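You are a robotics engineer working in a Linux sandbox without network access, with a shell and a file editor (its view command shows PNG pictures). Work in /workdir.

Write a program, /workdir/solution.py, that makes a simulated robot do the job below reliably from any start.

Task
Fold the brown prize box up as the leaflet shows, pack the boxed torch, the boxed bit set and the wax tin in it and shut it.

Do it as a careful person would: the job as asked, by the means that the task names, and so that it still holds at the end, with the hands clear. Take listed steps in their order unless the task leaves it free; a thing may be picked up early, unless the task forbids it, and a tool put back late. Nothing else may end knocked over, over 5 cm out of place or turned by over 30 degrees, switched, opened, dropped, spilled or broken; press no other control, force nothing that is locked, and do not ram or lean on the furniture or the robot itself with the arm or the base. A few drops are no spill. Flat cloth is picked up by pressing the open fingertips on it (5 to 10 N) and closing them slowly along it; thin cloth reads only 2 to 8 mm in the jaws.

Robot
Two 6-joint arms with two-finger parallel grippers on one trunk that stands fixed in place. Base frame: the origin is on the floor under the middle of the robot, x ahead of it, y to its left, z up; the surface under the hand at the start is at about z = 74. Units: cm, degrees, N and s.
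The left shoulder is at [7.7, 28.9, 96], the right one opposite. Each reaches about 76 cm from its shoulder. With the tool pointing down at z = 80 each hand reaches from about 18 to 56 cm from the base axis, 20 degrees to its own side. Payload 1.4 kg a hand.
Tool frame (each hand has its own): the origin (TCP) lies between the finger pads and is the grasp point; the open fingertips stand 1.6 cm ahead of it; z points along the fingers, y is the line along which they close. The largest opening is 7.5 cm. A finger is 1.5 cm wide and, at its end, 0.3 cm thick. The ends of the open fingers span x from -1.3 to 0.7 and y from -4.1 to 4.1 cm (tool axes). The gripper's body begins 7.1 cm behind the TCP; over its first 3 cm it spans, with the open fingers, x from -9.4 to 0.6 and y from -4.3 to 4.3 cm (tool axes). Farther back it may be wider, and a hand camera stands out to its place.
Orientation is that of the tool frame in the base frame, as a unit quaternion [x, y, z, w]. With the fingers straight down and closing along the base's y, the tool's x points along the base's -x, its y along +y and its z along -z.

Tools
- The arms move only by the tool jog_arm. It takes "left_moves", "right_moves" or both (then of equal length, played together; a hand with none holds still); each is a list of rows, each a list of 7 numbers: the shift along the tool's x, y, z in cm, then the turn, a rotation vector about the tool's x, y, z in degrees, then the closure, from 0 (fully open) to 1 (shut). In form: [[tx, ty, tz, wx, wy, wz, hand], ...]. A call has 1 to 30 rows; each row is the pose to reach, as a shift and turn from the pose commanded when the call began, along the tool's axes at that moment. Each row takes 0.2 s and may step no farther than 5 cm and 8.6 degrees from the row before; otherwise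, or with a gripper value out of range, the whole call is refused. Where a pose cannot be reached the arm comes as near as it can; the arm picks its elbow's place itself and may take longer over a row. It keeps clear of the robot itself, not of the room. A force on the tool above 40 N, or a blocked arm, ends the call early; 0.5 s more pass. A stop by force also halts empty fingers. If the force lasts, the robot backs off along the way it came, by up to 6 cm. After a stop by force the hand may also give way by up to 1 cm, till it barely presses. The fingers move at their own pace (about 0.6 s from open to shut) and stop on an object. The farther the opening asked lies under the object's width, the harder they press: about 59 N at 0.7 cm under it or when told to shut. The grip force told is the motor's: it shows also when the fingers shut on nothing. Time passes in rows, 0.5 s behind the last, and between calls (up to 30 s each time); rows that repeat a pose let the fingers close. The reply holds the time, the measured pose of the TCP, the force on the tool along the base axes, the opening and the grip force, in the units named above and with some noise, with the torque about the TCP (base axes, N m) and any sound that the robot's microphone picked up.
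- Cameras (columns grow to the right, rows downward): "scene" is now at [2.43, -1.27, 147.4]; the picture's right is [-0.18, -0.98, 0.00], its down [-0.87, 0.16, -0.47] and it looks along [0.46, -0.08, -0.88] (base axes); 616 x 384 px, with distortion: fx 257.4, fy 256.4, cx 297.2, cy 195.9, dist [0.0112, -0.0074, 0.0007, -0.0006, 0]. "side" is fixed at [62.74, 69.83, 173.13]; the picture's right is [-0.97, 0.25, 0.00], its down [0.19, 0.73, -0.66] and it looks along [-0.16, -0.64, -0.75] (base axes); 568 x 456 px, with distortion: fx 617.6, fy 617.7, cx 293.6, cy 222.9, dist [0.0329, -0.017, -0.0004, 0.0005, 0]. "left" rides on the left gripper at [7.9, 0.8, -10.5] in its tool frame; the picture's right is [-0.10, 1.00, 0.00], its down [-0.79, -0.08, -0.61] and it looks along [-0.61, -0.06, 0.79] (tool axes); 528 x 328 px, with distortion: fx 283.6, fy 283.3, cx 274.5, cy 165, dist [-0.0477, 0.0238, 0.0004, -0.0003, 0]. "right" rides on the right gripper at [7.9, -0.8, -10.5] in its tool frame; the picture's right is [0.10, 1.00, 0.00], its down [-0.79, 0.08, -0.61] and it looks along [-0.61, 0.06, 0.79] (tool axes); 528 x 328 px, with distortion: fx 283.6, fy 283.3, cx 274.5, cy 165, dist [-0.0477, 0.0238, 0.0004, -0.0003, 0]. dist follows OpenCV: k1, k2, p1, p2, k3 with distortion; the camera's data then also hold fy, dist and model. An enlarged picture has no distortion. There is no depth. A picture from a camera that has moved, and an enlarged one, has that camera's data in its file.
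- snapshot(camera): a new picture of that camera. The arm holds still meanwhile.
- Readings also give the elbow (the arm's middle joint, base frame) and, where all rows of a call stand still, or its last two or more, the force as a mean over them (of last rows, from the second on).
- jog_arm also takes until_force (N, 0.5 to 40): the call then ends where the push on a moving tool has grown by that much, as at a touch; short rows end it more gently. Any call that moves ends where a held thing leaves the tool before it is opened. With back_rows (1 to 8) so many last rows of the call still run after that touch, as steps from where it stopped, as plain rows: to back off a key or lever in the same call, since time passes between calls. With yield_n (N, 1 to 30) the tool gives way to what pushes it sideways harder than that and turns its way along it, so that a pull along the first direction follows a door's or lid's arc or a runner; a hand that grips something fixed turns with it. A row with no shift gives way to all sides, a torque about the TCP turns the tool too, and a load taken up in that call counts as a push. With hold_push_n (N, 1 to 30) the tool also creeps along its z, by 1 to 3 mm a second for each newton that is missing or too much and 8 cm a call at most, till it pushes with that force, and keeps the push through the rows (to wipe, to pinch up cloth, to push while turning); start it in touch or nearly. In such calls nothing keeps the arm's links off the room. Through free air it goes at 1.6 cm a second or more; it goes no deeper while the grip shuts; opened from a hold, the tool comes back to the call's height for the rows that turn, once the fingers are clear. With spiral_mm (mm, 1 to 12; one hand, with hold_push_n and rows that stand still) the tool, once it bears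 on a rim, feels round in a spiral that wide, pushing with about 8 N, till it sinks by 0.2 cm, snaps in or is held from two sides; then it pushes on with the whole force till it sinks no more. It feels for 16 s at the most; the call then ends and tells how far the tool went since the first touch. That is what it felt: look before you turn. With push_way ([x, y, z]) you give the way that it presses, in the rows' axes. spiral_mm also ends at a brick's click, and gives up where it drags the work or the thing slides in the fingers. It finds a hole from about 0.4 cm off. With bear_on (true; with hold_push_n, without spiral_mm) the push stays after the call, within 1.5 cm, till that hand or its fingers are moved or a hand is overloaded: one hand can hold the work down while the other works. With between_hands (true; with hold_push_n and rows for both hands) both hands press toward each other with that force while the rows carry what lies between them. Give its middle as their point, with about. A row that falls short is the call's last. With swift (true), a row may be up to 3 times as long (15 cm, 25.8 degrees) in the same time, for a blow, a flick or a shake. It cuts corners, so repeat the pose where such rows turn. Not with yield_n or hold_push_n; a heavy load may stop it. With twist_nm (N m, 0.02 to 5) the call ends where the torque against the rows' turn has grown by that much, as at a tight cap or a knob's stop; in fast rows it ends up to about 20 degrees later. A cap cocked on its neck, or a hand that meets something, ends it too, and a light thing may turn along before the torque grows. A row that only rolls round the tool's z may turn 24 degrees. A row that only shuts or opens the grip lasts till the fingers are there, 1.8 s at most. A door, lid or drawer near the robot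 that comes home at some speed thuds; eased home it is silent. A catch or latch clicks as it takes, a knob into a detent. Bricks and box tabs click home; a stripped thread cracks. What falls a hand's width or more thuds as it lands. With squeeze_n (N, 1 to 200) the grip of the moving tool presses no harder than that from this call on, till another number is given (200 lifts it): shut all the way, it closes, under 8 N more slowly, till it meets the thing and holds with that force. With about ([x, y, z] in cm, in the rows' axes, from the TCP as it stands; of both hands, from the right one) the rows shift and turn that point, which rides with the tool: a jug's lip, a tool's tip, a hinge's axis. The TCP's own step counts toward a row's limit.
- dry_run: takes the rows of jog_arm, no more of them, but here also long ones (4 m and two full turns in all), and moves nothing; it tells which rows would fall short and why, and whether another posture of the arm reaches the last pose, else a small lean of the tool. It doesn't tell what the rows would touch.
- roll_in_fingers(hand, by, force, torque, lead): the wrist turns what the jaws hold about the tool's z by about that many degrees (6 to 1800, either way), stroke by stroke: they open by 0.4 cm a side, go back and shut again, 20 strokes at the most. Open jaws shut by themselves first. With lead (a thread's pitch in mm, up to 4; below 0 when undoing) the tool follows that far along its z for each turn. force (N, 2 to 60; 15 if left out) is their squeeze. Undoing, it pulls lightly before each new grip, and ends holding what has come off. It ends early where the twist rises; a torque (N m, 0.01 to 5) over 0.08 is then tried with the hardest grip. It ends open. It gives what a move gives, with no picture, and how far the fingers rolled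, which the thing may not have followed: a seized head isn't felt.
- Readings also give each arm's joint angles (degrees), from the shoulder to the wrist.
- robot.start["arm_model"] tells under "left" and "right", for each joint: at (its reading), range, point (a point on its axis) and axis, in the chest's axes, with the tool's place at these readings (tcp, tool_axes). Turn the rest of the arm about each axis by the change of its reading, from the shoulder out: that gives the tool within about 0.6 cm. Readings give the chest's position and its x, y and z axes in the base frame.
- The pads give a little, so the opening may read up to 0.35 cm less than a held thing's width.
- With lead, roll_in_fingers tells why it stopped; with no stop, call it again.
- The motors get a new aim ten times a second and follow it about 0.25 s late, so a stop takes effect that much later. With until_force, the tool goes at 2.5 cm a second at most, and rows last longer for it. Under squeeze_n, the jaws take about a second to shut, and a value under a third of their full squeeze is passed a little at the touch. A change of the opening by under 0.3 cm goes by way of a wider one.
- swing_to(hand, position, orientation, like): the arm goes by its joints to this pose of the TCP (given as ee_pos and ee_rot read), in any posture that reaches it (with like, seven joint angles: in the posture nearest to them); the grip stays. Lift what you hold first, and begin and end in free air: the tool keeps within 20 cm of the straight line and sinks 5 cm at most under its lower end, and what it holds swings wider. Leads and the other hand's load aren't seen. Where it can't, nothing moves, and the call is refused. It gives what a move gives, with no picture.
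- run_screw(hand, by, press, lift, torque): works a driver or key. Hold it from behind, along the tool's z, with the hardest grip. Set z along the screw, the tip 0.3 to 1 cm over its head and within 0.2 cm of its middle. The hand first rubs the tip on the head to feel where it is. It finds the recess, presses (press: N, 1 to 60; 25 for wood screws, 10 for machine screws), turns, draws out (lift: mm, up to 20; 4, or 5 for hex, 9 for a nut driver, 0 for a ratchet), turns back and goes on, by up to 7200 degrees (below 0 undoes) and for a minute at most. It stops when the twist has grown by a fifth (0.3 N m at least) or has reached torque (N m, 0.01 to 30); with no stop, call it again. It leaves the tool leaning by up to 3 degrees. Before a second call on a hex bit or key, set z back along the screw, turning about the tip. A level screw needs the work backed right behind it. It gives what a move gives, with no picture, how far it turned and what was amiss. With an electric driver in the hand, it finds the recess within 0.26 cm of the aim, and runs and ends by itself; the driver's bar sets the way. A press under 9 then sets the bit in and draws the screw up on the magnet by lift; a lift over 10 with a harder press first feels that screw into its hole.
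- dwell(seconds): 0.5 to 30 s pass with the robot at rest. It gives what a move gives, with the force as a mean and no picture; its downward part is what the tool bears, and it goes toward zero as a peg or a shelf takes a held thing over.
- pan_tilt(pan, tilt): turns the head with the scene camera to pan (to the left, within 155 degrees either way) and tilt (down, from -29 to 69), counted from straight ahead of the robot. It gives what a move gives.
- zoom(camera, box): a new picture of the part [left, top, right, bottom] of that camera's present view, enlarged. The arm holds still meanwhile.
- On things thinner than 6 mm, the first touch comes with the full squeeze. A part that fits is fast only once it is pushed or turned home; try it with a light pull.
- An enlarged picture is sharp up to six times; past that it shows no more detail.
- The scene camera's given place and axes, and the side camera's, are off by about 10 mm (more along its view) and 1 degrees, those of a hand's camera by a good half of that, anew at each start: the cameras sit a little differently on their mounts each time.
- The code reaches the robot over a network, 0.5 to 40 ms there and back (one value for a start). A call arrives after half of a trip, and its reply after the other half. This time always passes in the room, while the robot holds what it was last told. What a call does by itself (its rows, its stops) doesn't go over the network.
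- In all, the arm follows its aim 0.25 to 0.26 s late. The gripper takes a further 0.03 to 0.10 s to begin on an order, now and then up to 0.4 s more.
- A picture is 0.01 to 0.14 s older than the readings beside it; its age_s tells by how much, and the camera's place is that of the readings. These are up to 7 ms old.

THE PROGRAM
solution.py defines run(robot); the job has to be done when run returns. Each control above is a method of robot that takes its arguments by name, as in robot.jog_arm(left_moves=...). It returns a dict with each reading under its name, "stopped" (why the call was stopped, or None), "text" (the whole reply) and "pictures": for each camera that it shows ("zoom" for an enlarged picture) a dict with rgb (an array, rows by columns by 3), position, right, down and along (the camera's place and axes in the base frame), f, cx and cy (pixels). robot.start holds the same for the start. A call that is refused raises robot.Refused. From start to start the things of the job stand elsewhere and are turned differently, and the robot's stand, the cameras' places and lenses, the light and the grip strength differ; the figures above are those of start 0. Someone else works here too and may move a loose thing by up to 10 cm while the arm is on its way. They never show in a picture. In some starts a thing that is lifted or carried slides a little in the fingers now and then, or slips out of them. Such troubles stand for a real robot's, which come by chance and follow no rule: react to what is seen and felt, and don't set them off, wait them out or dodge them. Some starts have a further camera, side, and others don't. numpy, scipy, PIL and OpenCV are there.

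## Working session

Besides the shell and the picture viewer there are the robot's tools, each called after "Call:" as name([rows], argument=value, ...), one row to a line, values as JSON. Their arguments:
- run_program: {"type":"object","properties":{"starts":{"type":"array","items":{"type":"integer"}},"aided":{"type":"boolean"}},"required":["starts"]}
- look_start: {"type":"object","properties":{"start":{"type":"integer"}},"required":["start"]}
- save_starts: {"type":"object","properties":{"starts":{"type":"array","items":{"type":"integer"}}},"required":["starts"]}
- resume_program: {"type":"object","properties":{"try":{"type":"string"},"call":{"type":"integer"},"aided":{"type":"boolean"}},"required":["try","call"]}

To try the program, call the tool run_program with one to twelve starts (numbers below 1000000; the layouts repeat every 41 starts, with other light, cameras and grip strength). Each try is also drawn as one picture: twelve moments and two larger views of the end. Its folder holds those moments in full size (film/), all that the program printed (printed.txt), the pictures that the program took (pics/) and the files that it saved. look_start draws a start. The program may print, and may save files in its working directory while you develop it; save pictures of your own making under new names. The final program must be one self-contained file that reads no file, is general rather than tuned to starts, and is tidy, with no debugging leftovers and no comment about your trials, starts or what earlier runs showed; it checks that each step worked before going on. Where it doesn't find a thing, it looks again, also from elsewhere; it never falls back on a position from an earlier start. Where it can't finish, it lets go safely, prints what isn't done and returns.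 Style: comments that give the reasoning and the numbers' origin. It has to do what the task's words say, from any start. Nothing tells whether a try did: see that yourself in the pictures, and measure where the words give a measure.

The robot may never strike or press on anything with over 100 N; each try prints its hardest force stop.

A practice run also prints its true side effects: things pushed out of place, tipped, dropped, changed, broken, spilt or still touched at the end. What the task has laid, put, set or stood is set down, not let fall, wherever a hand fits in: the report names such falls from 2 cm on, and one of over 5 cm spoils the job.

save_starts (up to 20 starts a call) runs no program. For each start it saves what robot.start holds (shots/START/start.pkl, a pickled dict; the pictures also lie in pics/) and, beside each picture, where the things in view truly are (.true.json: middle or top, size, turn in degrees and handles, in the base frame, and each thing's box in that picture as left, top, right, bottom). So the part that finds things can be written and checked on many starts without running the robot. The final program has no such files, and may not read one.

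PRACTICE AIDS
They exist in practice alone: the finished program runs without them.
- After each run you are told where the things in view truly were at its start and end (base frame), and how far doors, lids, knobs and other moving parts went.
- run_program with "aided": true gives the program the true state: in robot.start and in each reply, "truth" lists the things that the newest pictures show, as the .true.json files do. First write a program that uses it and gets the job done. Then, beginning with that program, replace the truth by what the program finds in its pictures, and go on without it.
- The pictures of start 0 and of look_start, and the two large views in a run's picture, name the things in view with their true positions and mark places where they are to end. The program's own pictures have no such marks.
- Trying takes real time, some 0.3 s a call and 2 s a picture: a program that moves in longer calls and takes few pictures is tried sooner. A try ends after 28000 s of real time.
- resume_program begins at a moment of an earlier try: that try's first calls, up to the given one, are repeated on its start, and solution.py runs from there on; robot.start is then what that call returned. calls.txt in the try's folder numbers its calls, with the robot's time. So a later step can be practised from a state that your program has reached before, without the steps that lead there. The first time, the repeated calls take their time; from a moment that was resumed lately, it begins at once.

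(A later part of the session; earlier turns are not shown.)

```bash
cd /workdir && cat src/90_job.py
```

```text
# ------------------------------------------------------------------ the job

MOST_TRIES = 6          # at any one step
# Poses of the box (x, y, turn) to choose from, and those at which both arms have the most room
# before and after the front wall is rolled.
BOX_POSES = V(*product(np.arange(26, 50, 1.5), np.arange(-31, -1, 1.5), range(-48, 29, 4)))
HANDIEST = {False: V(38, -10, -3), True: V(35.5, -7, 14)}


def carried(points, poses, back=False):
    """Points of the box frame as they lie with the box at each of these poses, or the other way round."""
    flat, origins, turns = points[:, :2] @ (1, 1j), poses[:, :2] @ (1, 1j), np.exp(1j * np.radians(poses[:, 2]))
    flat = (flat[:, None] - origins) / turns if back else flat[:, None] * turns + origins
    return np.stack([flat.real, flat.imag, 0 * flat.real], -1)


class Job(Packer):
    """Decides what to do next, and where the box should lie for it."""

    def __init__(self, robot):
        super().__init__(robot)
        self.tries = Counter()

    def awkwardness(self, poses):
        """A cost for having the box at each of these poses."""
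        card, shape = self.card, Card(Pose(), self.card.angles)
        # The table must lie under the fingers that pin the floor and that lift the near flaps.
        supported = [(-7, -4, 0), (-7, 3, 0)]
        supported += [(-13.5, 0, 0)] * int(card.angles["near side"] < 45)
        supported += [(-2, 18, 0)] * int(card.angles["front wall"] < 15)
        supported += [(-12.5, -19, 0)] * int(card.rolled and card.angles["near wing"] < 45)
        overhang = -self.inside_edge(carried(V(*supported), poses)).min(0)
        leaflet = -(self.leaflet.inv() @ carried(shape.corners, poses))[..., 0].max(0)
        items = np.full(len(poses), 9.0)
        for item, share in product([item for item in self.items if not item.packed], (0.5, 1)):
            rim = carried(item.pose @ item.rim, share * poses + (1 - share) * V(*card.pose.p[:2], card.pose.yaw), back=True)
            gaps = shape.distance(rim.reshape(-1, 3), ["floor", *ROLLED]).reshape(rim.shape[:2])
            if not card.rolled:         # a finger has to get in before the inner wall's edge
                gaps = np.minimum(gaps, np.linalg.norm(rim - V(0, 17.5, 0), axis=2) - 1.2)
            items = np.minimum(items, gaps.min(0) + 2 * (1 - share))
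        lacks = V(overhang / 0.6, (5.5 - leaflet) / 2, (2.5 - leaflet) / 0.3, (1.8 - items) / 0.3)
        return (((poses - HANDIEST[card.rolled]) / V(4, 4, 8)) ** 2).sum(1) + (np.maximum(lacks, 0) ** 2).sum(0)

    def better_pose(self, do, cramped):
        """The handiest pose of the box at which a rehearsal finds a way to do the step, if that
        is worth the move or the arms are too cramped where it now lies."""
        real = self.card
        *costs, present = self.awkwardness(np.vstack([BOX_POSES, V(*real.pose.p[:2], real.pose.yaw)]))
        failed = [real.pose] if cramped else []
        try:
            for k in np.argsort(costs):
                if len(failed) > 12 or (costs[k] > present - 2 and not cramped):
                    break
                pose = on_table(*BOX_POSES[k])
                if not any((pose.gap(tried) < V(2.5, 7)).all() for tried in failed):
                    self.card, self.rehearsing = Card(pose, real.angles), True
                    with suppress(Trouble):
                        do()
                    failed.append(pose)
        except Ready:
            return self.card.pose
        finally:
            self.card, self.rehearsing = real, False
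        return None

    def let_go(self):
        """From wherever a stroke broke off: stop pressing, free the fingers and lift them clear."""
        for hand, arm in sorted(self.arms.items(), key=lambda pair: -pair[1].push[2]):      # the pinning hand last
            if arm.tip.p[2] < TABLE + 20:
                self.withdraw(hand, 7, min(arm.opening + 1.5, FULL_OPENING))

    def flap_step(self, name, most):
        """Lift a flap until the jaws can take it, then bend it over."""
        angle, extra = self.card.angles[name], 5 * self.tries["bend the " + name]
        if name in EARS or "side" in name and angle >= 45:
            return "bend the " + name, {name: 85}, lambda: self.turn_stroke(name, most)
        # Low angles are hard to see, and those of the far flaps read too small.
        doubt = 2 * max(self.tries["lift the " + name] - self.tries["bend the " + name], 0)
        doubt += min(angle, 4) * name.startswith("far")
        if lifts := sum(int(angle + doubt < least) for least in ((4, 9, 16) if "side" in name else (5, 16))):
            return "lift the " + name, {name: 24}, lambda: self.lift_stroke(name, lifts)
        return "bend the " + name, {name: 77}, lambda: self.clamp_stroke(name, min(most + extra, 150))

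    def next_step(self):
        """The first thing on the leaflet that is still to do: its name, the angles that it
        should leave, and how to do it."""
        card, angles = self.card, self.card.angles

        def short(name, enough):
            return angles[name] < enough - 4 * self.tries["bend the " + name]

        if not card.rolled:
            for side in SIDES:
                if short(side + " side", 80) and angles[side + " front ear"] < 25:
                    return self.flap_step(side + " side", 146)
            for name in "near front ear", "far front ear":
                if short(name, 72):
                    return self.flap_step(name, 147)
            if angles["wall top"] + angles["inner wall"] < 25:
                return "crease the inner wall", dict(zip(FRONT_CHAIN, (46, 4, 46))), self.crease_stroke
            if angles["front wall"] < 36:
                return "raise the front wall", {"front wall": 52}, self.raise_stroke
            return "roll the front wall", ROLLED, self.front_stroke
        if not self.clicked and self.tries["lock the tabs"] < 2:
            return "lock the tabs", dict(zip(FRONT_CHAIN, (52, 20, 70))), self.front_stroke
        for name in "near back ear", "far back ear":
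            # An ear that stands short of about 80 degrees wedges the back wall down.
            if short(name, 77 + 4 * self.tries["lift the lid"] if card.lid_turn < 13 else 64) and card.lid_turn < 80:
                return self.flap_step(name, 150)
        if card.lid_turn < 13:
            for name, most, enough in ("near wing", 135, 62), ("far wing", 135, 62), ("lid flap", 150, 70):
                if short(name, enough):
                    return self.flap_step(name, most)
            return "lift the lid", {"back wall": 18, "lid": 4}, self.lid_lift
        if card.lid_turn < 40:
            return "raise the back wall", {"back wall": 48, "lid": 7, "near back ear": 86, "far back ear": 86}, self.back_stroke
        for item in self.items:
            if card.lid_turn < 80 and not item.packed:
                return "pack the " + item.name, {}, lambda: self.pack_stroke(item)
        if card.lid_turn < 172 or min(angles[name] for name in (*WINGS, "lid flap")) < 50:
            return "shut the lid", SHUT, self.shut_stroke
        return None

    def attempt(self, do, outcome):
        """Do a step and see what came of it. Returns the trouble that it ran into, if any."""
        before, trouble = self.card, None
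        try:
            do()
            self.card = self.card.bent(outcome)
        except (Trouble, self.robot.Refused) as error:
            trouble = error
            self.note_trouble(error)
            self.let_go()
        self.wary = not isinstance(trouble, Moved)          # a false alarm must not come again and again
        self.observe(self.card.bent(outcome), before)
        return trouble

    def work(self):
        """Do step after step until the box is seen to be packed and shut."""
        trouble, rounds = None, Counter()
        while step := self.next_step():
            what, outcome, do = step
            if self.tries[what] >= MOST_TRIES or rounds[what] >= 2 * MOST_TRIES:
                raise Trouble("could not " + what + (": %s" % trouble if trouble else ""))
            self.variety, self.demand = min(0.15 * self.tries[what], 0.4), 0 if rounds[what] < 2 else -2
            if goal := self.better_pose(do, isinstance(trouble, NoRoom)):
                self.note_step("move to", goal)
                self.attempt(lambda: (self.slide if self.card.rolled else self.drag)(goal), {})
            self.note_step(what)
            trouble = self.attempt(do, outcome)
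            rounds[what] += 1
            self.tries[what] += not isinstance(trouble, (NoRoom, Moved))        # these come before anything is touched


def run(robot):
    job = Job(robot)
    try:
        job.survey()
        job.work()
        if not job.clicked:
            print("Not sure: the front wall stands, but its tabs were not heard to click.")
    except Exception as trouble:        # whatever went wrong, the hands must not be left pressing
        with suppress(Trouble, robot.Refused):
            job.let_go()
        print("Not done, the box is not folded, packed and shut: %s." % trouble)
```

```bash
cd /workdir && cat src/65_survey.py
```

```text
# ------------------------------------------------------------------ looking

LOOK_MARGIN = 4         # the width of table that a picture shows round the box


class Moved(Trouble):
    """Something no longer lies where it was seen."""


class Ready(Exception):
    """Ends the rehearsal of a step: a way to do it has been found."""


class Survey(Planner):
    """Finds the things, calibrates the head camera and both arms on the flat blank, and keeps watch."""

    def __init__(self, robot):
        super().__init__(robot)
        self.pan = robot.start["head pan, tilt"][0]
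        self.last_look, self.wary, self.rehearsing = None, True, False

    def face(self, pan):
        self.robot.pan_tilt(pan=float(pan), tilt=58)
        return self.head_view()

    def seek(self, what, search, *views):
        """Try `search` on these pictures, then with the head turned aside, then on the hands' pictures."""
        def pictures():
            yield from views
            yield from [self.face(self.pan + turn) for turn in (50, 25, -25, -50, 0)][::-1]
            yield from map(self.hand_view, HANDS)

        for view in pictures():
            if pose := search(view):
                return pose
        raise Trouble("the %s was not found" % what)

    def find_box(self, cards, turns, reach):
        def search(view):
            score, pose = max((search_box(view, card, turns, reach) for card in cards), key=lambda pair: pair[0])
            return pose if score > 0.5 else None
        return self.seek("box", search, self.face(self.pan))

    def find_items(self, *views):
        def search(view):           # of an item that the picture's border cuts, the turn can't be told
            pose = search_item(view, item, self.card, (item.pose or self.card.pose).p)
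            return pose if pose and view.holds(view.project(pose @ item.rim), view.scale(pose.p)).all() else None

        for item in self.items:
            item.pose = self.seek(item.name, search, *views)
            rim = item.pose @ item.rim
            item.packed = zone_gap(self.card.pose.inv() @ rim).min() > -0.8
            self.clutter = max(self.clutter, self.along_table(rim).max() + 3.5)

    def survey(self):
        """Find the blank, the things round it and the items, then calibrate the arms."""
        self.run({hand: self.through(hand, [arm.parked], FULL_OPENING) for hand, arm in self.arms.items()})
        blank = self.find_box([Card(on_table(40, 0, 0))], range(-180, 180, 4), 80)
        self.pan = atan2(*blank.p[1::-1]) / 2
        self.face(self.pan)
        view = self.head_view(Card(blank).corners, 6)
        fix = view.locate(blank, (2, 2), (24, 12, 6, 3, 3))[0] @ view.pose.inv()
        # All is measured against the blank from here on. The search gave its turn only roughly.
        untwist = Pose(blank.p, RZ(-fix.yaw)) @ Pose(-blank.p)
        self.card, self.head_fix = Card(untwist @ blank), untwist @ fix
        wide = self.head_view()
        self.leaflet = search_leaflet(wide, self.card.pose)
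        self.table_edge = search_table_edge(wide, self.card.pose, self.leaflet)
        # Toward the right, only the room round the parked arm and the blank is known to be free.
        span = self.along_table(self.card.corners)
        self.wall, self.clutter = min(self.along_table(self.arms["right"].foot) - 17, span.min() - 5), span.max()
        self.items = [item.at(None) for item in ITEMS]
        self.find_items(wide)
        for arm in self.arms.values():
            self.calibrate(arm)

    def calibration_tour(self, arm, count):
        """Postures over the blank that show it well and differ as much as possible."""
        lens, blank, options = self.lenses[arm.name], self.card.pose, []
        for a in self.chance.uniform(-1, 1, (4000, 6)):
            place = blank @ (V(0, -3, 13) + a[:3] * V(12, 20, 5))
            bearing = atan2(*(arm.foot - place)[1::-1])
            q = arm.joints_for(Pose(place, RZ(bearing) @ RX(40 * a[3]) @ tool(110 * a[4], 20 + 35 * a[5])))
            if joint_margin(q) < 8 or q[2] < 45:          # how far the arm may stretch is not known yet
                continue
            uv = lens.project(blank @ BLANK_POINTS, arm.true_camera(q, arm.errors))
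            seen = lens.holds(uv, 25) & (uv[:, 1] < 0.62 * lens.rgb.shape[0])        # the fingers fill the rest
            if min((abs(BLANK_NORMALS[seen, :2]) > 0.7).sum(0)) < 30:
                continue
            balls = arm_balls(arm, q, FULL_OPENING)
            if min(self.room_gap(balls), cart_gap(arm, q, FULL_OPENING) + 4, (balls[:, 2] - balls[:, 3]).min() - TABLE) > 5.5:
                options.append(q)
        if len(options) < count:
            raise Trouble("the blank is out of the %s hand's reach" % arm.name)
        options = np.array(options)
        scaled = options / options.std(0)
        chosen = [np.linalg.norm(scaled - scaled.mean(0), axis=1).argmin()]
        while len(chosen) < count:
            chosen.append(cdist(scaled, scaled[chosen]).min(1).argmax())
        tour = [chosen.pop(0)]
        while chosen:
            tour.append(min(chosen, key=lambda k: abs(options[k] - options[tour[-1]]).max()))
            chosen.remove(tour[-1])
        return options[tour]

    def calibrate(self, arm):
        """Find the errors in the arm's readings from its camera's pictures of the blank."""
        def misfits(errors, shots):
            return [view.misfit(edges, arm.true_camera(q, errors)) for view, q, edges in shots]

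        def fit(shots):
            arm.errors = ARM_SPREAD * robust_fit(lambda x: np.concatenate(misfits(x * ARM_SPREAD, shots)) / 6,
                                                 arm.errors / ARM_SPREAD, 3)[0]

        for _ in range(3):
            arm.errors, before, shots = 0 * ARM_SPREAD, self.card, []
            for q in self.calibration_tour(arm, 12):
                path = self.route(arm.name, stop(arm.tip_at(q), FULL_OPENING), self.arms[other(arm.name)].q)
                self.play({arm.name: path + path[-1:] * 5})         # pictures lag the readings, so the arm must be at rest
                view = self.hand_view(arm.name)
                _, edges = view.locate(before.pose, (1.5, 4), (40, 30, 20, 12, 6, 3, 3))
                if len(edges[0]) > 50:
                    shots.append((view, arm.link_angles, edges))
                    fit(shots)
            self.note_cal(arm, shots, misfits(arm.errors, shots))
            shots = [shot for shot, off in zip(shots, misfits(arm.errors, shots)) if np.sqrt(np.mean(off ** 2)) < 3]
            self.observe(before)
            if len(shots) >= 8 and (before.pose.gap(self.card.pose) < V(0.4, 1.2)).all():
                return fit(shots)
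        raise Trouble("the %s arm could not be calibrated" % arm.name)

    def match_box(self, guesses):
        """Fit the box to an enlarged picture and tell whether it fits well."""
        points = np.vstack([guess.corners for guess in guesses])
        match = BoxMatch(self.head_view(points, LOOK_MARGIN), guesses[0].pose.p, self.table_edge)
        self.card, self.last_look = match.best(guesses), (points, match)
        self.note_fit(match.misfit(self.card))
        return match.misfit(self.card) < 12 and match.view.holds(match.view.project(self.card.corners)).all()

    def observe(self, *guesses):
        """Take the hands away and see how the box is folded and where everything lies."""
        self.rest(*HANDS)
        if not self.match_box(guesses):
            pose = self.find_box(guesses, range(-60, 61, 4), 22)        # farther off, a wooden board would pass for the shut box
            self.match_box([Card(pose, guess.angles) for guess in guesses])
        if self.card.angles["front wall"] > 78:         # it stands upright only when rolled, which hides the rest
            self.card = self.card.bent(ROLLED)
        if self.card.lid_turn < 80:
            self.find_items(self.last_look[1].view, self.head_view())

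    def approach(self, places):
        """Bring hands to the start of a stroke, and make sure that nobody has moved the box meanwhile."""
        if self.rehearsing:
            raise Ready
        self.travel(places)
        if self.wary:
            points, before = self.last_look
            view = self.head_view(points, LOOK_MARGIN)
            # Card on what was bare table tells. The hands' shadows are brownish too, but much fainter.
            card = (view.card_evidence() > 0.7) & (view.brown > 0.38 * before.view.smooth[..., 0])
            gained = broad_area(card & (before.brown < -0.7), 0.4, view.scale(self.card.pose.p))
            self.note_gain(gained)
            if gained > 2:
                raise Moved("the box has been moved")
```

```bash
cd /workdir && cat src/10_geom.py src/20_arm.py src/25_card.py
```

```text
"""Fold the prize box, pack the torch, the bit set and the wax tin in it, and shut it.

The flat blank has a known outline, so it serves as the target on which the head camera and both arms
are calibrated. From then on the program goes round a loop. It takes the hands away and fits a jointed
model of the box to a picture. It picks the first step on the leaflet that this state still lacks: sides,
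front ears, front wall and its tabs, back ears, wings and flap, back wall, packing, shutting. It chooses,
among many ways of holding the hands, one that has room, and makes the stroke. So every step is checked
by eye before the next begins, and one that failed is tried again in another way.

Units are cm, degrees, N and s. Sizes of things were measured on pictures, and the card's stiffness by
pressing on it. Margins of a few millimetres allow for what the calibration leaves.
"""
import re
from collections import Counter
from contextlib import suppress
from itertools import cycle, islice, product

import cv2
import numpy as np
from scipy.optimize import least_squares
from scipy.spatial.distance import cdist
from scipy.spatial.transform import Rotation

TABLE = 74.0                    # height of the table top, from the robot's description
HANDS = ("left", "right")


def other(hand):
    return HANDS[hand == "left"]


class Trouble(Exception):
    """A step did not work; the text says which."""


# ------------------------------------------------------------------ geometry

def V(*numbers):
    return np.array(numbers, float)


def unit(v):
    return v / (np.linalg.norm(v, axis=-1, keepdims=True) + 1e-12)


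def sin(degrees):
    return np.sin(np.radians(degrees))


def cos(degrees):
    return np.cos(np.radians(degrees))


def atan2(y, x):
    return np.degrees(np.arctan2(y, x))


def wrap(degrees, period=360):
    return (degrees + period / 2) % period - period / 2


def RX(a):
    c, s = cos(a), sin(a)
    return np.array([[1, 0, 0], [0, c, -s], [0, s, c]])


def RY(a):
    c, s = cos(a), sin(a)
    return np.array([[c, 0, s], [0, 1, 0], [-s, 0, c]])


def RZ(a):
    c, s = cos(a), sin(a)
    return np.array([[c, -s, 0], [s, c, 0], [0, 0, 1]])


def to_rotvec(R):
    return np.degrees(Rotation.from_matrix(R).as_rotvec())


def from_rotvec(w):
    return cv2.Rodrigues(np.radians(w))[0]


class Pose:
    """A rigid placement; `a @ b` chains poses and `a @ points` carries points over."""

    def __init__(self, p=(0, 0, 0), R=np.eye(3)):
        self.p, self.R = np.array(p, float), R

    def __matmul__(self, other):
        if isinstance(other, Pose):
            return Pose(self.p + self.R @ other.p, self.R @ other.R)
        return self.p + np.asarray(other, float) @ self.R.T

    def inv(self):
        return Pose(-self.R.T @ self.p, self.R.T)

    def shifted(self, by):
        return Pose(self.p + by, self.R)

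    def nudged(self, x):
        """Shifted by x[:3] and turned about its own origin by the rotation vector x[3:]."""
        return Pose(self.p + x[:3], from_rotvec(x[3:6]) @ self.R)

    def toward(self, other, share):
        return self.nudged(share * np.r_[other.p - self.p, to_rotvec(other.R @ self.R.T)])

    def gap(self, other):
        """Distance and angle to another pose."""
        return np.linalg.norm(other.p - self.p), np.linalg.norm(to_rotvec(other.R @ self.R.T))

    @property
    def yaw(self):
        return atan2(self.R[1, 0], self.R[0, 0])


def on_table(x, y, yaw):
    return Pose((x, y, TABLE), RZ(yaw))


def tool(facing, lean=0, toward=0):
    """Axes of a hand that points down, with its camera side facing the bearing `facing`
    and its body leant over by `lean` toward the bearing `toward`."""
    return RZ(toward) @ RY(lean) @ RZ(facing - toward) @ np.diag([1.0, -1, -1])


def jacobian(function, x, step=1e-3):
    """A function's value and its derivatives, by small steps."""
    value = function(x)
    return value, np.array([(function(x + step * e) - value) / step for e in np.eye(len(x))]).T


def robust_fit(residuals, x, rounds=2):
    """Minimise Cauchy-weighted residuals plus |x|^2. Both are counted in standard
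    deviations, so x = 0 is the prior guess. Returns x and its covariance."""
    for _ in range(rounds):
        r, J = jacobian(residuals, x)
        step = np.zeros(len(x))
        for _ in range(6):
            weighted = J.T / (1 + (r + J @ step) ** 2)
            information = weighted @ J + np.eye(len(x))
            step = -np.linalg.solve(information, weighted @ r + x)
        x = x + step
    return x, np.linalg.inv(information)


# ------------------------------------------------------------------ the arms
# Link lengths and joint ranges are those of robot.start["arm_model"]. Joints are counted
# here as: base turn, shoulder, elbow, wrist pitch, wrist yaw, roll.

UPPER_ARM, FOREARM, WRIST_LINK = 26.4, V(24.5, 0, 6.0), 7.4
WRIST_TO_TCP = V(4.4, 0, 16.63)
FOREARM_BEND = atan2(FOREARM[2], FOREARM[0])
TOOL_AXES = np.array([[0, 0, 1.0], [0, 1, 0], [-1, 0, 0]])
# The elbow is kept 8 degrees short of straight, where the arm has no defined posture.
JOINT_RANGE = np.array([[-140, 140], [-88, 118], [FOREARM_BEND + 8, 175], [-88, 88], [-88, 88], [-118, 118]])
# All planning is for the point between the fingertips: 1.6 cm ahead, less what they give.
TIP = Pose((0, 0, 1.45))
FULL_OPENING = 7.5
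# Friction leaves each joint this far behind its command, and gear play leaves each link
# this far behind its reading (degrees, measured in free air).
LAG = V(0.2, 0.8, 0.5, 0.5, 0.55, 0.45)
PLAY = V(0.16, 0.05, 0.02, 0.03, 0.05, 0.04)
# Torque per degree that a joint is held off its command (N m, from pressing on the table).
STIFFNESS = np.radians([80, 80, 80, 10, 10, 10])
# Spread of what the calibration finds: joint zeros, shift and tilt of the arm's foot,
# shift and turn of the camera on the hand, and errors of the two long links.
ARM_SPREAD = np.r_[1, 1, 1, 4, 3, 3, 2, 1, 0.5, 0.5, 1.5, [0.5] * 3, [0.4] * 3, 0.15, 0.15]


def joint_margin(q):
    return min((q - JOINT_RANGE[:, 0]).min(), (JOINT_RANGE[:, 1] - q).min())


def in_range(q):
    return np.clip(q, JOINT_RANGE[:, 0] + 2, JOINT_RANGE[:, 1] - 2)


class Arm:
    """One arm's kinematics, both as the robot reckons them and as they truly are."""

    lost = False            # a stop has left the commanded pose uncertain

    def __init__(self, name, reply):
        self.name = name
        self.side = 1 if name == "left" else -1
        self.foot = V(6, 30 * self.side, 96)
        self.parked = V(self.side * 17, -20, 112, 70, 0, 0)       # out of the head camera's way
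        self.errors = np.zeros(len(ARM_SPREAD))
        self.heading = np.zeros(6)          # the way each joint last moved, -1 to 1
        self.read(reply)
        self.resync()
        self.asked_opening = self.opening
        self.mount = self.read_pose.inv() @ camera_pose(reply["pictures"][name])

    def read(self, reply):
        turn = Rotation.from_quat(reply[self.name + "_ee_rot"]).as_matrix()
        self.read_pose = Pose(reply[self.name + "_ee_pos"], turn)
        self.q = self.nominal_joints(self.read_pose)
        self.opening = reply[self.name + "_opening"]

    def resync(self):
        """After a stop the robot takes the measured pose as the commanded one."""
        self.commanded, self.aim, self.lost = self.read_pose, self.q.copy(), True
        self.trim, self.push = np.zeros(6), np.zeros(6)

    def links(self, q, stretch=(0, 0)):
        """Shoulder, elbow, wrist joint and wrist centre, the wrist's yaw axis, and the TCP."""
        R = RZ(q[0])
        shoulder = self.foot + 2 * R[:, 0]
        R = R @ RY(q[1])
        elbow = shoulder + (UPPER_ARM + stretch[0]) * R[:, 2]
        R = R @ RY(q[2] - 90)
        wrist = elbow + R @ FOREARM + stretch[1] * R[:, 0]
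        R = R @ RY(q[3])
        centre, axis = wrist + WRIST_LINK * R[:, 0], R[:, 2]
        R = R @ RZ(q[4]) @ RX(q[5]) @ TOOL_AXES
        return np.array([shoulder, elbow, wrist, centre]), axis, Pose(centre + R @ WRIST_TO_TCP, R)

    def nominal_pose(self, q):
        return self.links(q)[2]

    def nominal_joints(self, tcp):
        """The readings at which the robot reckons the TCP to be at this pose, with the elbow up."""
        w = tcp @ -WRIST_TO_TCP - self.foot
        turn = atan2(w[1], w[0])
        M = RZ(-turn) @ tcp.R @ TOOL_AXES.T
        pitch = atan2(-M[2, 0], M[0, 0])
        out = np.hypot(w[0], w[1]) - 2 - WRIST_LINK * cos(pitch)
        up = w[2] + WRIST_LINK * sin(pitch)
        fore = np.linalg.norm(FOREARM)
        bend = np.degrees(np.arccos(np.clip(
            (out ** 2 + up ** 2 - UPPER_ARM ** 2 - fore ** 2) / (2 * UPPER_ARM * fore), -1, 1)))
        shoulder = atan2(out, up) - atan2(fore * sin(bend), UPPER_ARM + fore * cos(bend))
        elbow = bend + FOREARM_BEND
        return V(turn, shoulder, elbow, pitch - shoulder - elbow + 90,
                 atan2(M[1, 0], np.hypot(M[1, 1], M[1, 2])), atan2(-M[1, 2], M[1, 1]))

    def stand(self, errors):
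        """From the frame in which the robot reckons this arm to the true one."""
        tilt = from_rotvec(V(errors[9], errors[10], 0))
        return Pose(self.foot + errors[6:9] - tilt @ self.foot, tilt)

    @staticmethod
    def sag(q):
        """How far the hand's weight bends the joints beyond their readings (fitted to pictures)."""
        pitch = q[1] + q[2] + q[3] - 90
        on_pitch = cos(pitch) * (0.95 + 0.53 * cos(q[4])) + 0.08 * sin(pitch)      # N m
        on_yaw = -0.53 * sin(pitch) * sin(q[4])
        return V(0, 0, -0.008 * (q[2] - 85), 0.28 * on_pitch + 0.17 * np.tanh(10 * on_pitch),
                 0.12 * np.tanh(10 * on_yaw), 0)

    @staticmethod
    def least_bend(q, errors):
        """The elbow's bend at which the arm truly reaches farthest (fitted to pictures). The wrist's error
        comes with a shift along x that makes up for it, taken as a straight step in the joints. As the
        arm stretches, that step turns the elbow too far, by this angle squared over the bend."""
        return np.degrees(np.sqrt(2 * abs((0.35 * errors[3] + 0.3) * cos(q[0])) / UPPER_ARM))

    @staticmethod
    def stretch(overturn, errors):
        """What the long links' errors and that turn of the elbow do to their length."""
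        return errors[17:] - UPPER_ARM * np.radians(overturn) ** 2 / 8

    def margin(self, q):
        """How far a posture is from the joints' limits and from stretching to no avail."""
        return min(joint_margin(q), q[2] - FOREARM_BEND - 1.15 * self.least_bend(q, self.errors))

    def true_tcp(self, q, errors):
        q = q + errors[:6] + self.sag(q)
        overturn = self.least_bend(q, errors) ** 2 / max(q[2] - FOREARM_BEND, 8)
        return self.stand(errors) @ self.links(q, self.stretch(overturn, errors))[2]

    def true_camera(self, q, errors):
        return self.true_tcp(q, errors) @ self.mount.nudged(errors[11:17])

    def tip_at(self, q):
        return self.true_tcp(q, self.errors) @ TIP

    def joints_for(self, tip):
        """Joint angles that put the fingertips truly at this pose."""
        tcp = self.stand(self.errors).inv() @ tip @ TIP.inv()
        q = self.nominal_joints(tcp)
        half = (q[2] - FOREARM_BEND) ** 2 / 2           # bend and overturn add up in squares
        overturn = np.sqrt(half - np.sqrt(max(half ** 2 - self.least_bend(q, self.errors) ** 4, 0)))
        q = self.nominal_joints(tcp.shifted(self.links(q)[2].p - self.links(q, self.stretch(overturn, self.errors))[2].p))
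        return q - self.errors[:6] - self.sag(q - self.errors[:6])

    @property
    def link_angles(self):
        return self.q - PLAY * self.heading

    @property
    def tip(self):
        """Where the fingertips truly are."""
        return self.tip_at(self.link_angles)

    @property
    def target(self):
        """Where the fingertips are meant to be."""
        return self.tip_at(self.aim)

    def levers(self, q):
        """Joint torques (N m) per unit of force (N) and of torque (N cm) at the fingertips."""
        joints, yaw_axis, tcp = self.links(q + self.errors[:6])
        across = RZ(q[0])[:, 1]
        axes = np.array([V(0, 0, 1), across, across, across, yaw_axis, tcp.R[:, 2]])
        origins = np.vstack([self.foot, joints, joints[3]])
        return np.c_[np.cross(axes, tcp @ TIP.p - origins), axes] / 100

    def strain(self, q, push):
        """How far the command must lie beyond q for this push. It is kept within 12 cm and
        19 degrees, since much more makes the robot take the arm for blocked."""
        if not push.any():
            return push
        strain = self.levers(q) @ push / STIFFNESS
        return strain / max(1, *(self.nominal_pose(q).gap(self.nominal_pose(q + strain)) / V(12, 19)))

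    def lead(self, q, push):
        """Take q as the next aim and return the pose to command for it, with friction allowed
        for and so that the fingertips exert `push` (force and torque) there."""
        self.heading = np.clip(self.heading + (q - self.aim) / 0.1, -1, 1)
        self.aim, self.push = q, push
        return self.nominal_pose(q + (LAG + PLAY) * self.heading + self.trim + self.strain(q, push))



# ------------------------------------------------------------------ the box
# Box frame: origin on the table under the middle of the box's floor, y toward the front
# wall, x toward the side that lies farther from the robot. Sizes were measured on
# rectified pictures of the flat blank.

CARD = 0.3              # its thickness


class Panel:
    """A stiff piece of the blank. Its frame lies in the middle of its crease, with x toward
    the panel that it hangs on, y along the crease and z out of the box's inner face."""

    def __init__(self, parent, corners):
        """`corners` go round the flat panel, from one end of its crease to the other."""
        corners = np.c_[corners, np.full(len(corners), CARD / 2)]
        along = corners[-1] - corners[0]
        self.parent = parent
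        self.flat = Pose(corners[0] + along / 2, RZ(atan2(along[1], along[0]) + 90))
        if (self.flat.inv() @ corners)[:, 0].mean() > 0:
            self.flat, corners = self.flat @ Pose(R=RZ(180)), corners[::-1]
        self.corners = self.flat.inv() @ corners
        self.low, self.high = self.corners.min(0), self.corners.max(0)
        self.length = -np.interp(0, -self.corners[:, 1].round(3), self.corners[:, 0])


def whole(*half):
    """An outline from its far half; the blank is symmetric."""
    return list(half) + [(-x, y) for x, y in half[::-1]]


PANELS = {
    "floor": Panel(None, whole((8.66, -7.66), (8.66, 7.67))),
    "front wall": Panel("floor", whole((8.8, 7.67), (8.8, 11.76))),
    "wall top": Panel("front wall", whole((8.46, 11.76), (8.4, 12.45))),
    "inner wall": Panel("wall top", whole((8.4, 12.45), (8.06, 16.21), (6.62, 16.21), (6.3, 16.51),
                                          (3.3, 16.51), (3.0, 16.21))),
    "back wall": Panel("floor", whole((8.66, -7.66), (8.66, -11.76))),
    "lid": Panel("back wall", whole((8.26, -11.76), (8.26, -26.12))),
    "lid flap": Panel("lid", whole((7.68, -26.12), (6.5, -29.28)))}
SIDES = {"near": -1, "far": 1}
for _side, _sign in SIDES.items():
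    for _name, _parent, _corners in [
            ("side", "floor", [(8.66, 7.33), (12.7, 7.33), (12.7, -7.33), (8.66, -7.33)]),
            ("front ear", _side + " side", [(9.02, 7.33), (9.02, 12.52), (11.52, 12.52), (12.51, 10.52), (12.51, 7.33)]),
            ("back ear", _side + " side", [(9.02, -7.33), (9.02, -12.18), (11.5, -12.18), (12.51, -10.22),
                                           (12.51, -7.33)]),
            ("wing", "lid", [(8.25, -12.38), (9.33, -12.82), (10.13, -13.62), (10.83, -14.73), (11.46, -16.05),
                             (11.46, -24.1), (8.25, -25.33)])]:
        PANELS[_side + " " + _name] = Panel(_parent, np.array(_corners) * (_sign, 1))
FRONT_CHAIN, BACK_CHAIN, WINGS = ("front wall", "wall top", "inner wall"), ("back wall", "lid"), ("near wing", "far wing")
EARS = [name for name in PANELS if name.endswith(" ear")]
ROLLED = dict.fromkeys([*FRONT_CHAIN, "near side", "far side", "near front ear", "far front ear"], 89.5)
SHUT = dict.fromkeys(list(PANELS)[1:], 90)


class Card:
    """Where the box lies and how far each crease is folded (0 is flat)."""

    def __init__(self, pose, angles=None):
        self.pose, self.angles = pose, {**dict.fromkeys(PANELS, 0.0), **(angles or {})}
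        self.crease, self.frame = {}, {}        # a panel's frame before and after its own fold
        carried = {None: pose}
        for name, panel in PANELS.items():
            self.crease[name] = carried[panel.parent] @ panel.flat
            self.frame[name] = self.crease[name] @ Pose(R=RY(self.angles[name]))
            carried[name] = self.frame[name] @ panel.flat.inv()

    def bent(self, angles):
        return Card(self.pose, {**self.angles, **angles})

    @property
    def rolled(self):
        return self.angles["wall top"] + self.angles["inner wall"] > 175 and self.angles["front wall"] > 85

    @property
    def lid_turn(self):
        """0 with the lid flat on the table, 180 with it shut."""
        return self.angles["back wall"] + self.angles["lid"]

    @property
    def corners(self):
        return np.vstack([self.frame[name] @ panel.corners for name, panel in PANELS.items()])

    def distance(self, points, names=PANELS):
        """From each point to the nearest of these panels."""
        nearest = np.full(len(points), 99.0)
        for name in names:
            local = (points - self.frame[name].p) @ self.frame[name].R
            outside = local - np.clip(local, PANELS[name].low, PANELS[name].high)
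            nearest = np.minimum(nearest, np.sqrt((outside ** 2).sum(1)) - CARD / 2)
        return nearest


# The part of the floor that the lid's wings and flap leave free.
ZONE = V(-7.3, -6.7), V(7.3, 5.3)


def zone_gap(points):
    """How far inside that part these points of the box frame lie."""
    return np.minimum(points[..., :2] - ZONE[0], ZONE[1] - points[..., :2]).min(-1)


class Item:
    """A thing to pack: its length, width and height, its hue in degrees, how far down from
    its top that colour goes, and the pose of its middle."""

    def __init__(self, name, size, hue, painted, pose=None):
        self.name, self.size, self.hue, self.painted, self.pose = name, V(*size), hue, painted, pose
        self.round, self.packed = size[0] == size[1], False
        ring = np.arange(0, 360, 22.5) if self.round else V(45, 135, 225, 315)
        self.rim = np.c_[cos(ring), sin(ring), 0 * ring] * self.size / (2 if self.round else np.sqrt(2))
        self.rim = np.linspace(self.rim, np.roll(self.rim, 1, 0), 16 // len(ring), False).reshape(-1, 3)
        self.radius = np.linalg.norm(self.rim[0])

    def at(self, pose):
        return Item(self.name, self.size, self.hue, self.painted, pose)

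    def distance(self, points):
        local = abs(self.pose.inv() @ points)
        if self.round:
            local = np.c_[np.hypot(local[:, 0], local[:, 1]), 0 * local[:, 1], local[:, 2]]
        return np.linalg.norm(np.maximum(local - self.size / 2, 0), axis=1)


ITEMS = [Item("boxed torch", (9.8, 3.2, 2.6), 220, 2.6), Item("boxed bit set", (6.6, 4.2, 2.0), 352, 2.0),
         Item("wax tin", (4.7, 4.7, 2.0), 122, 0.8)]
```

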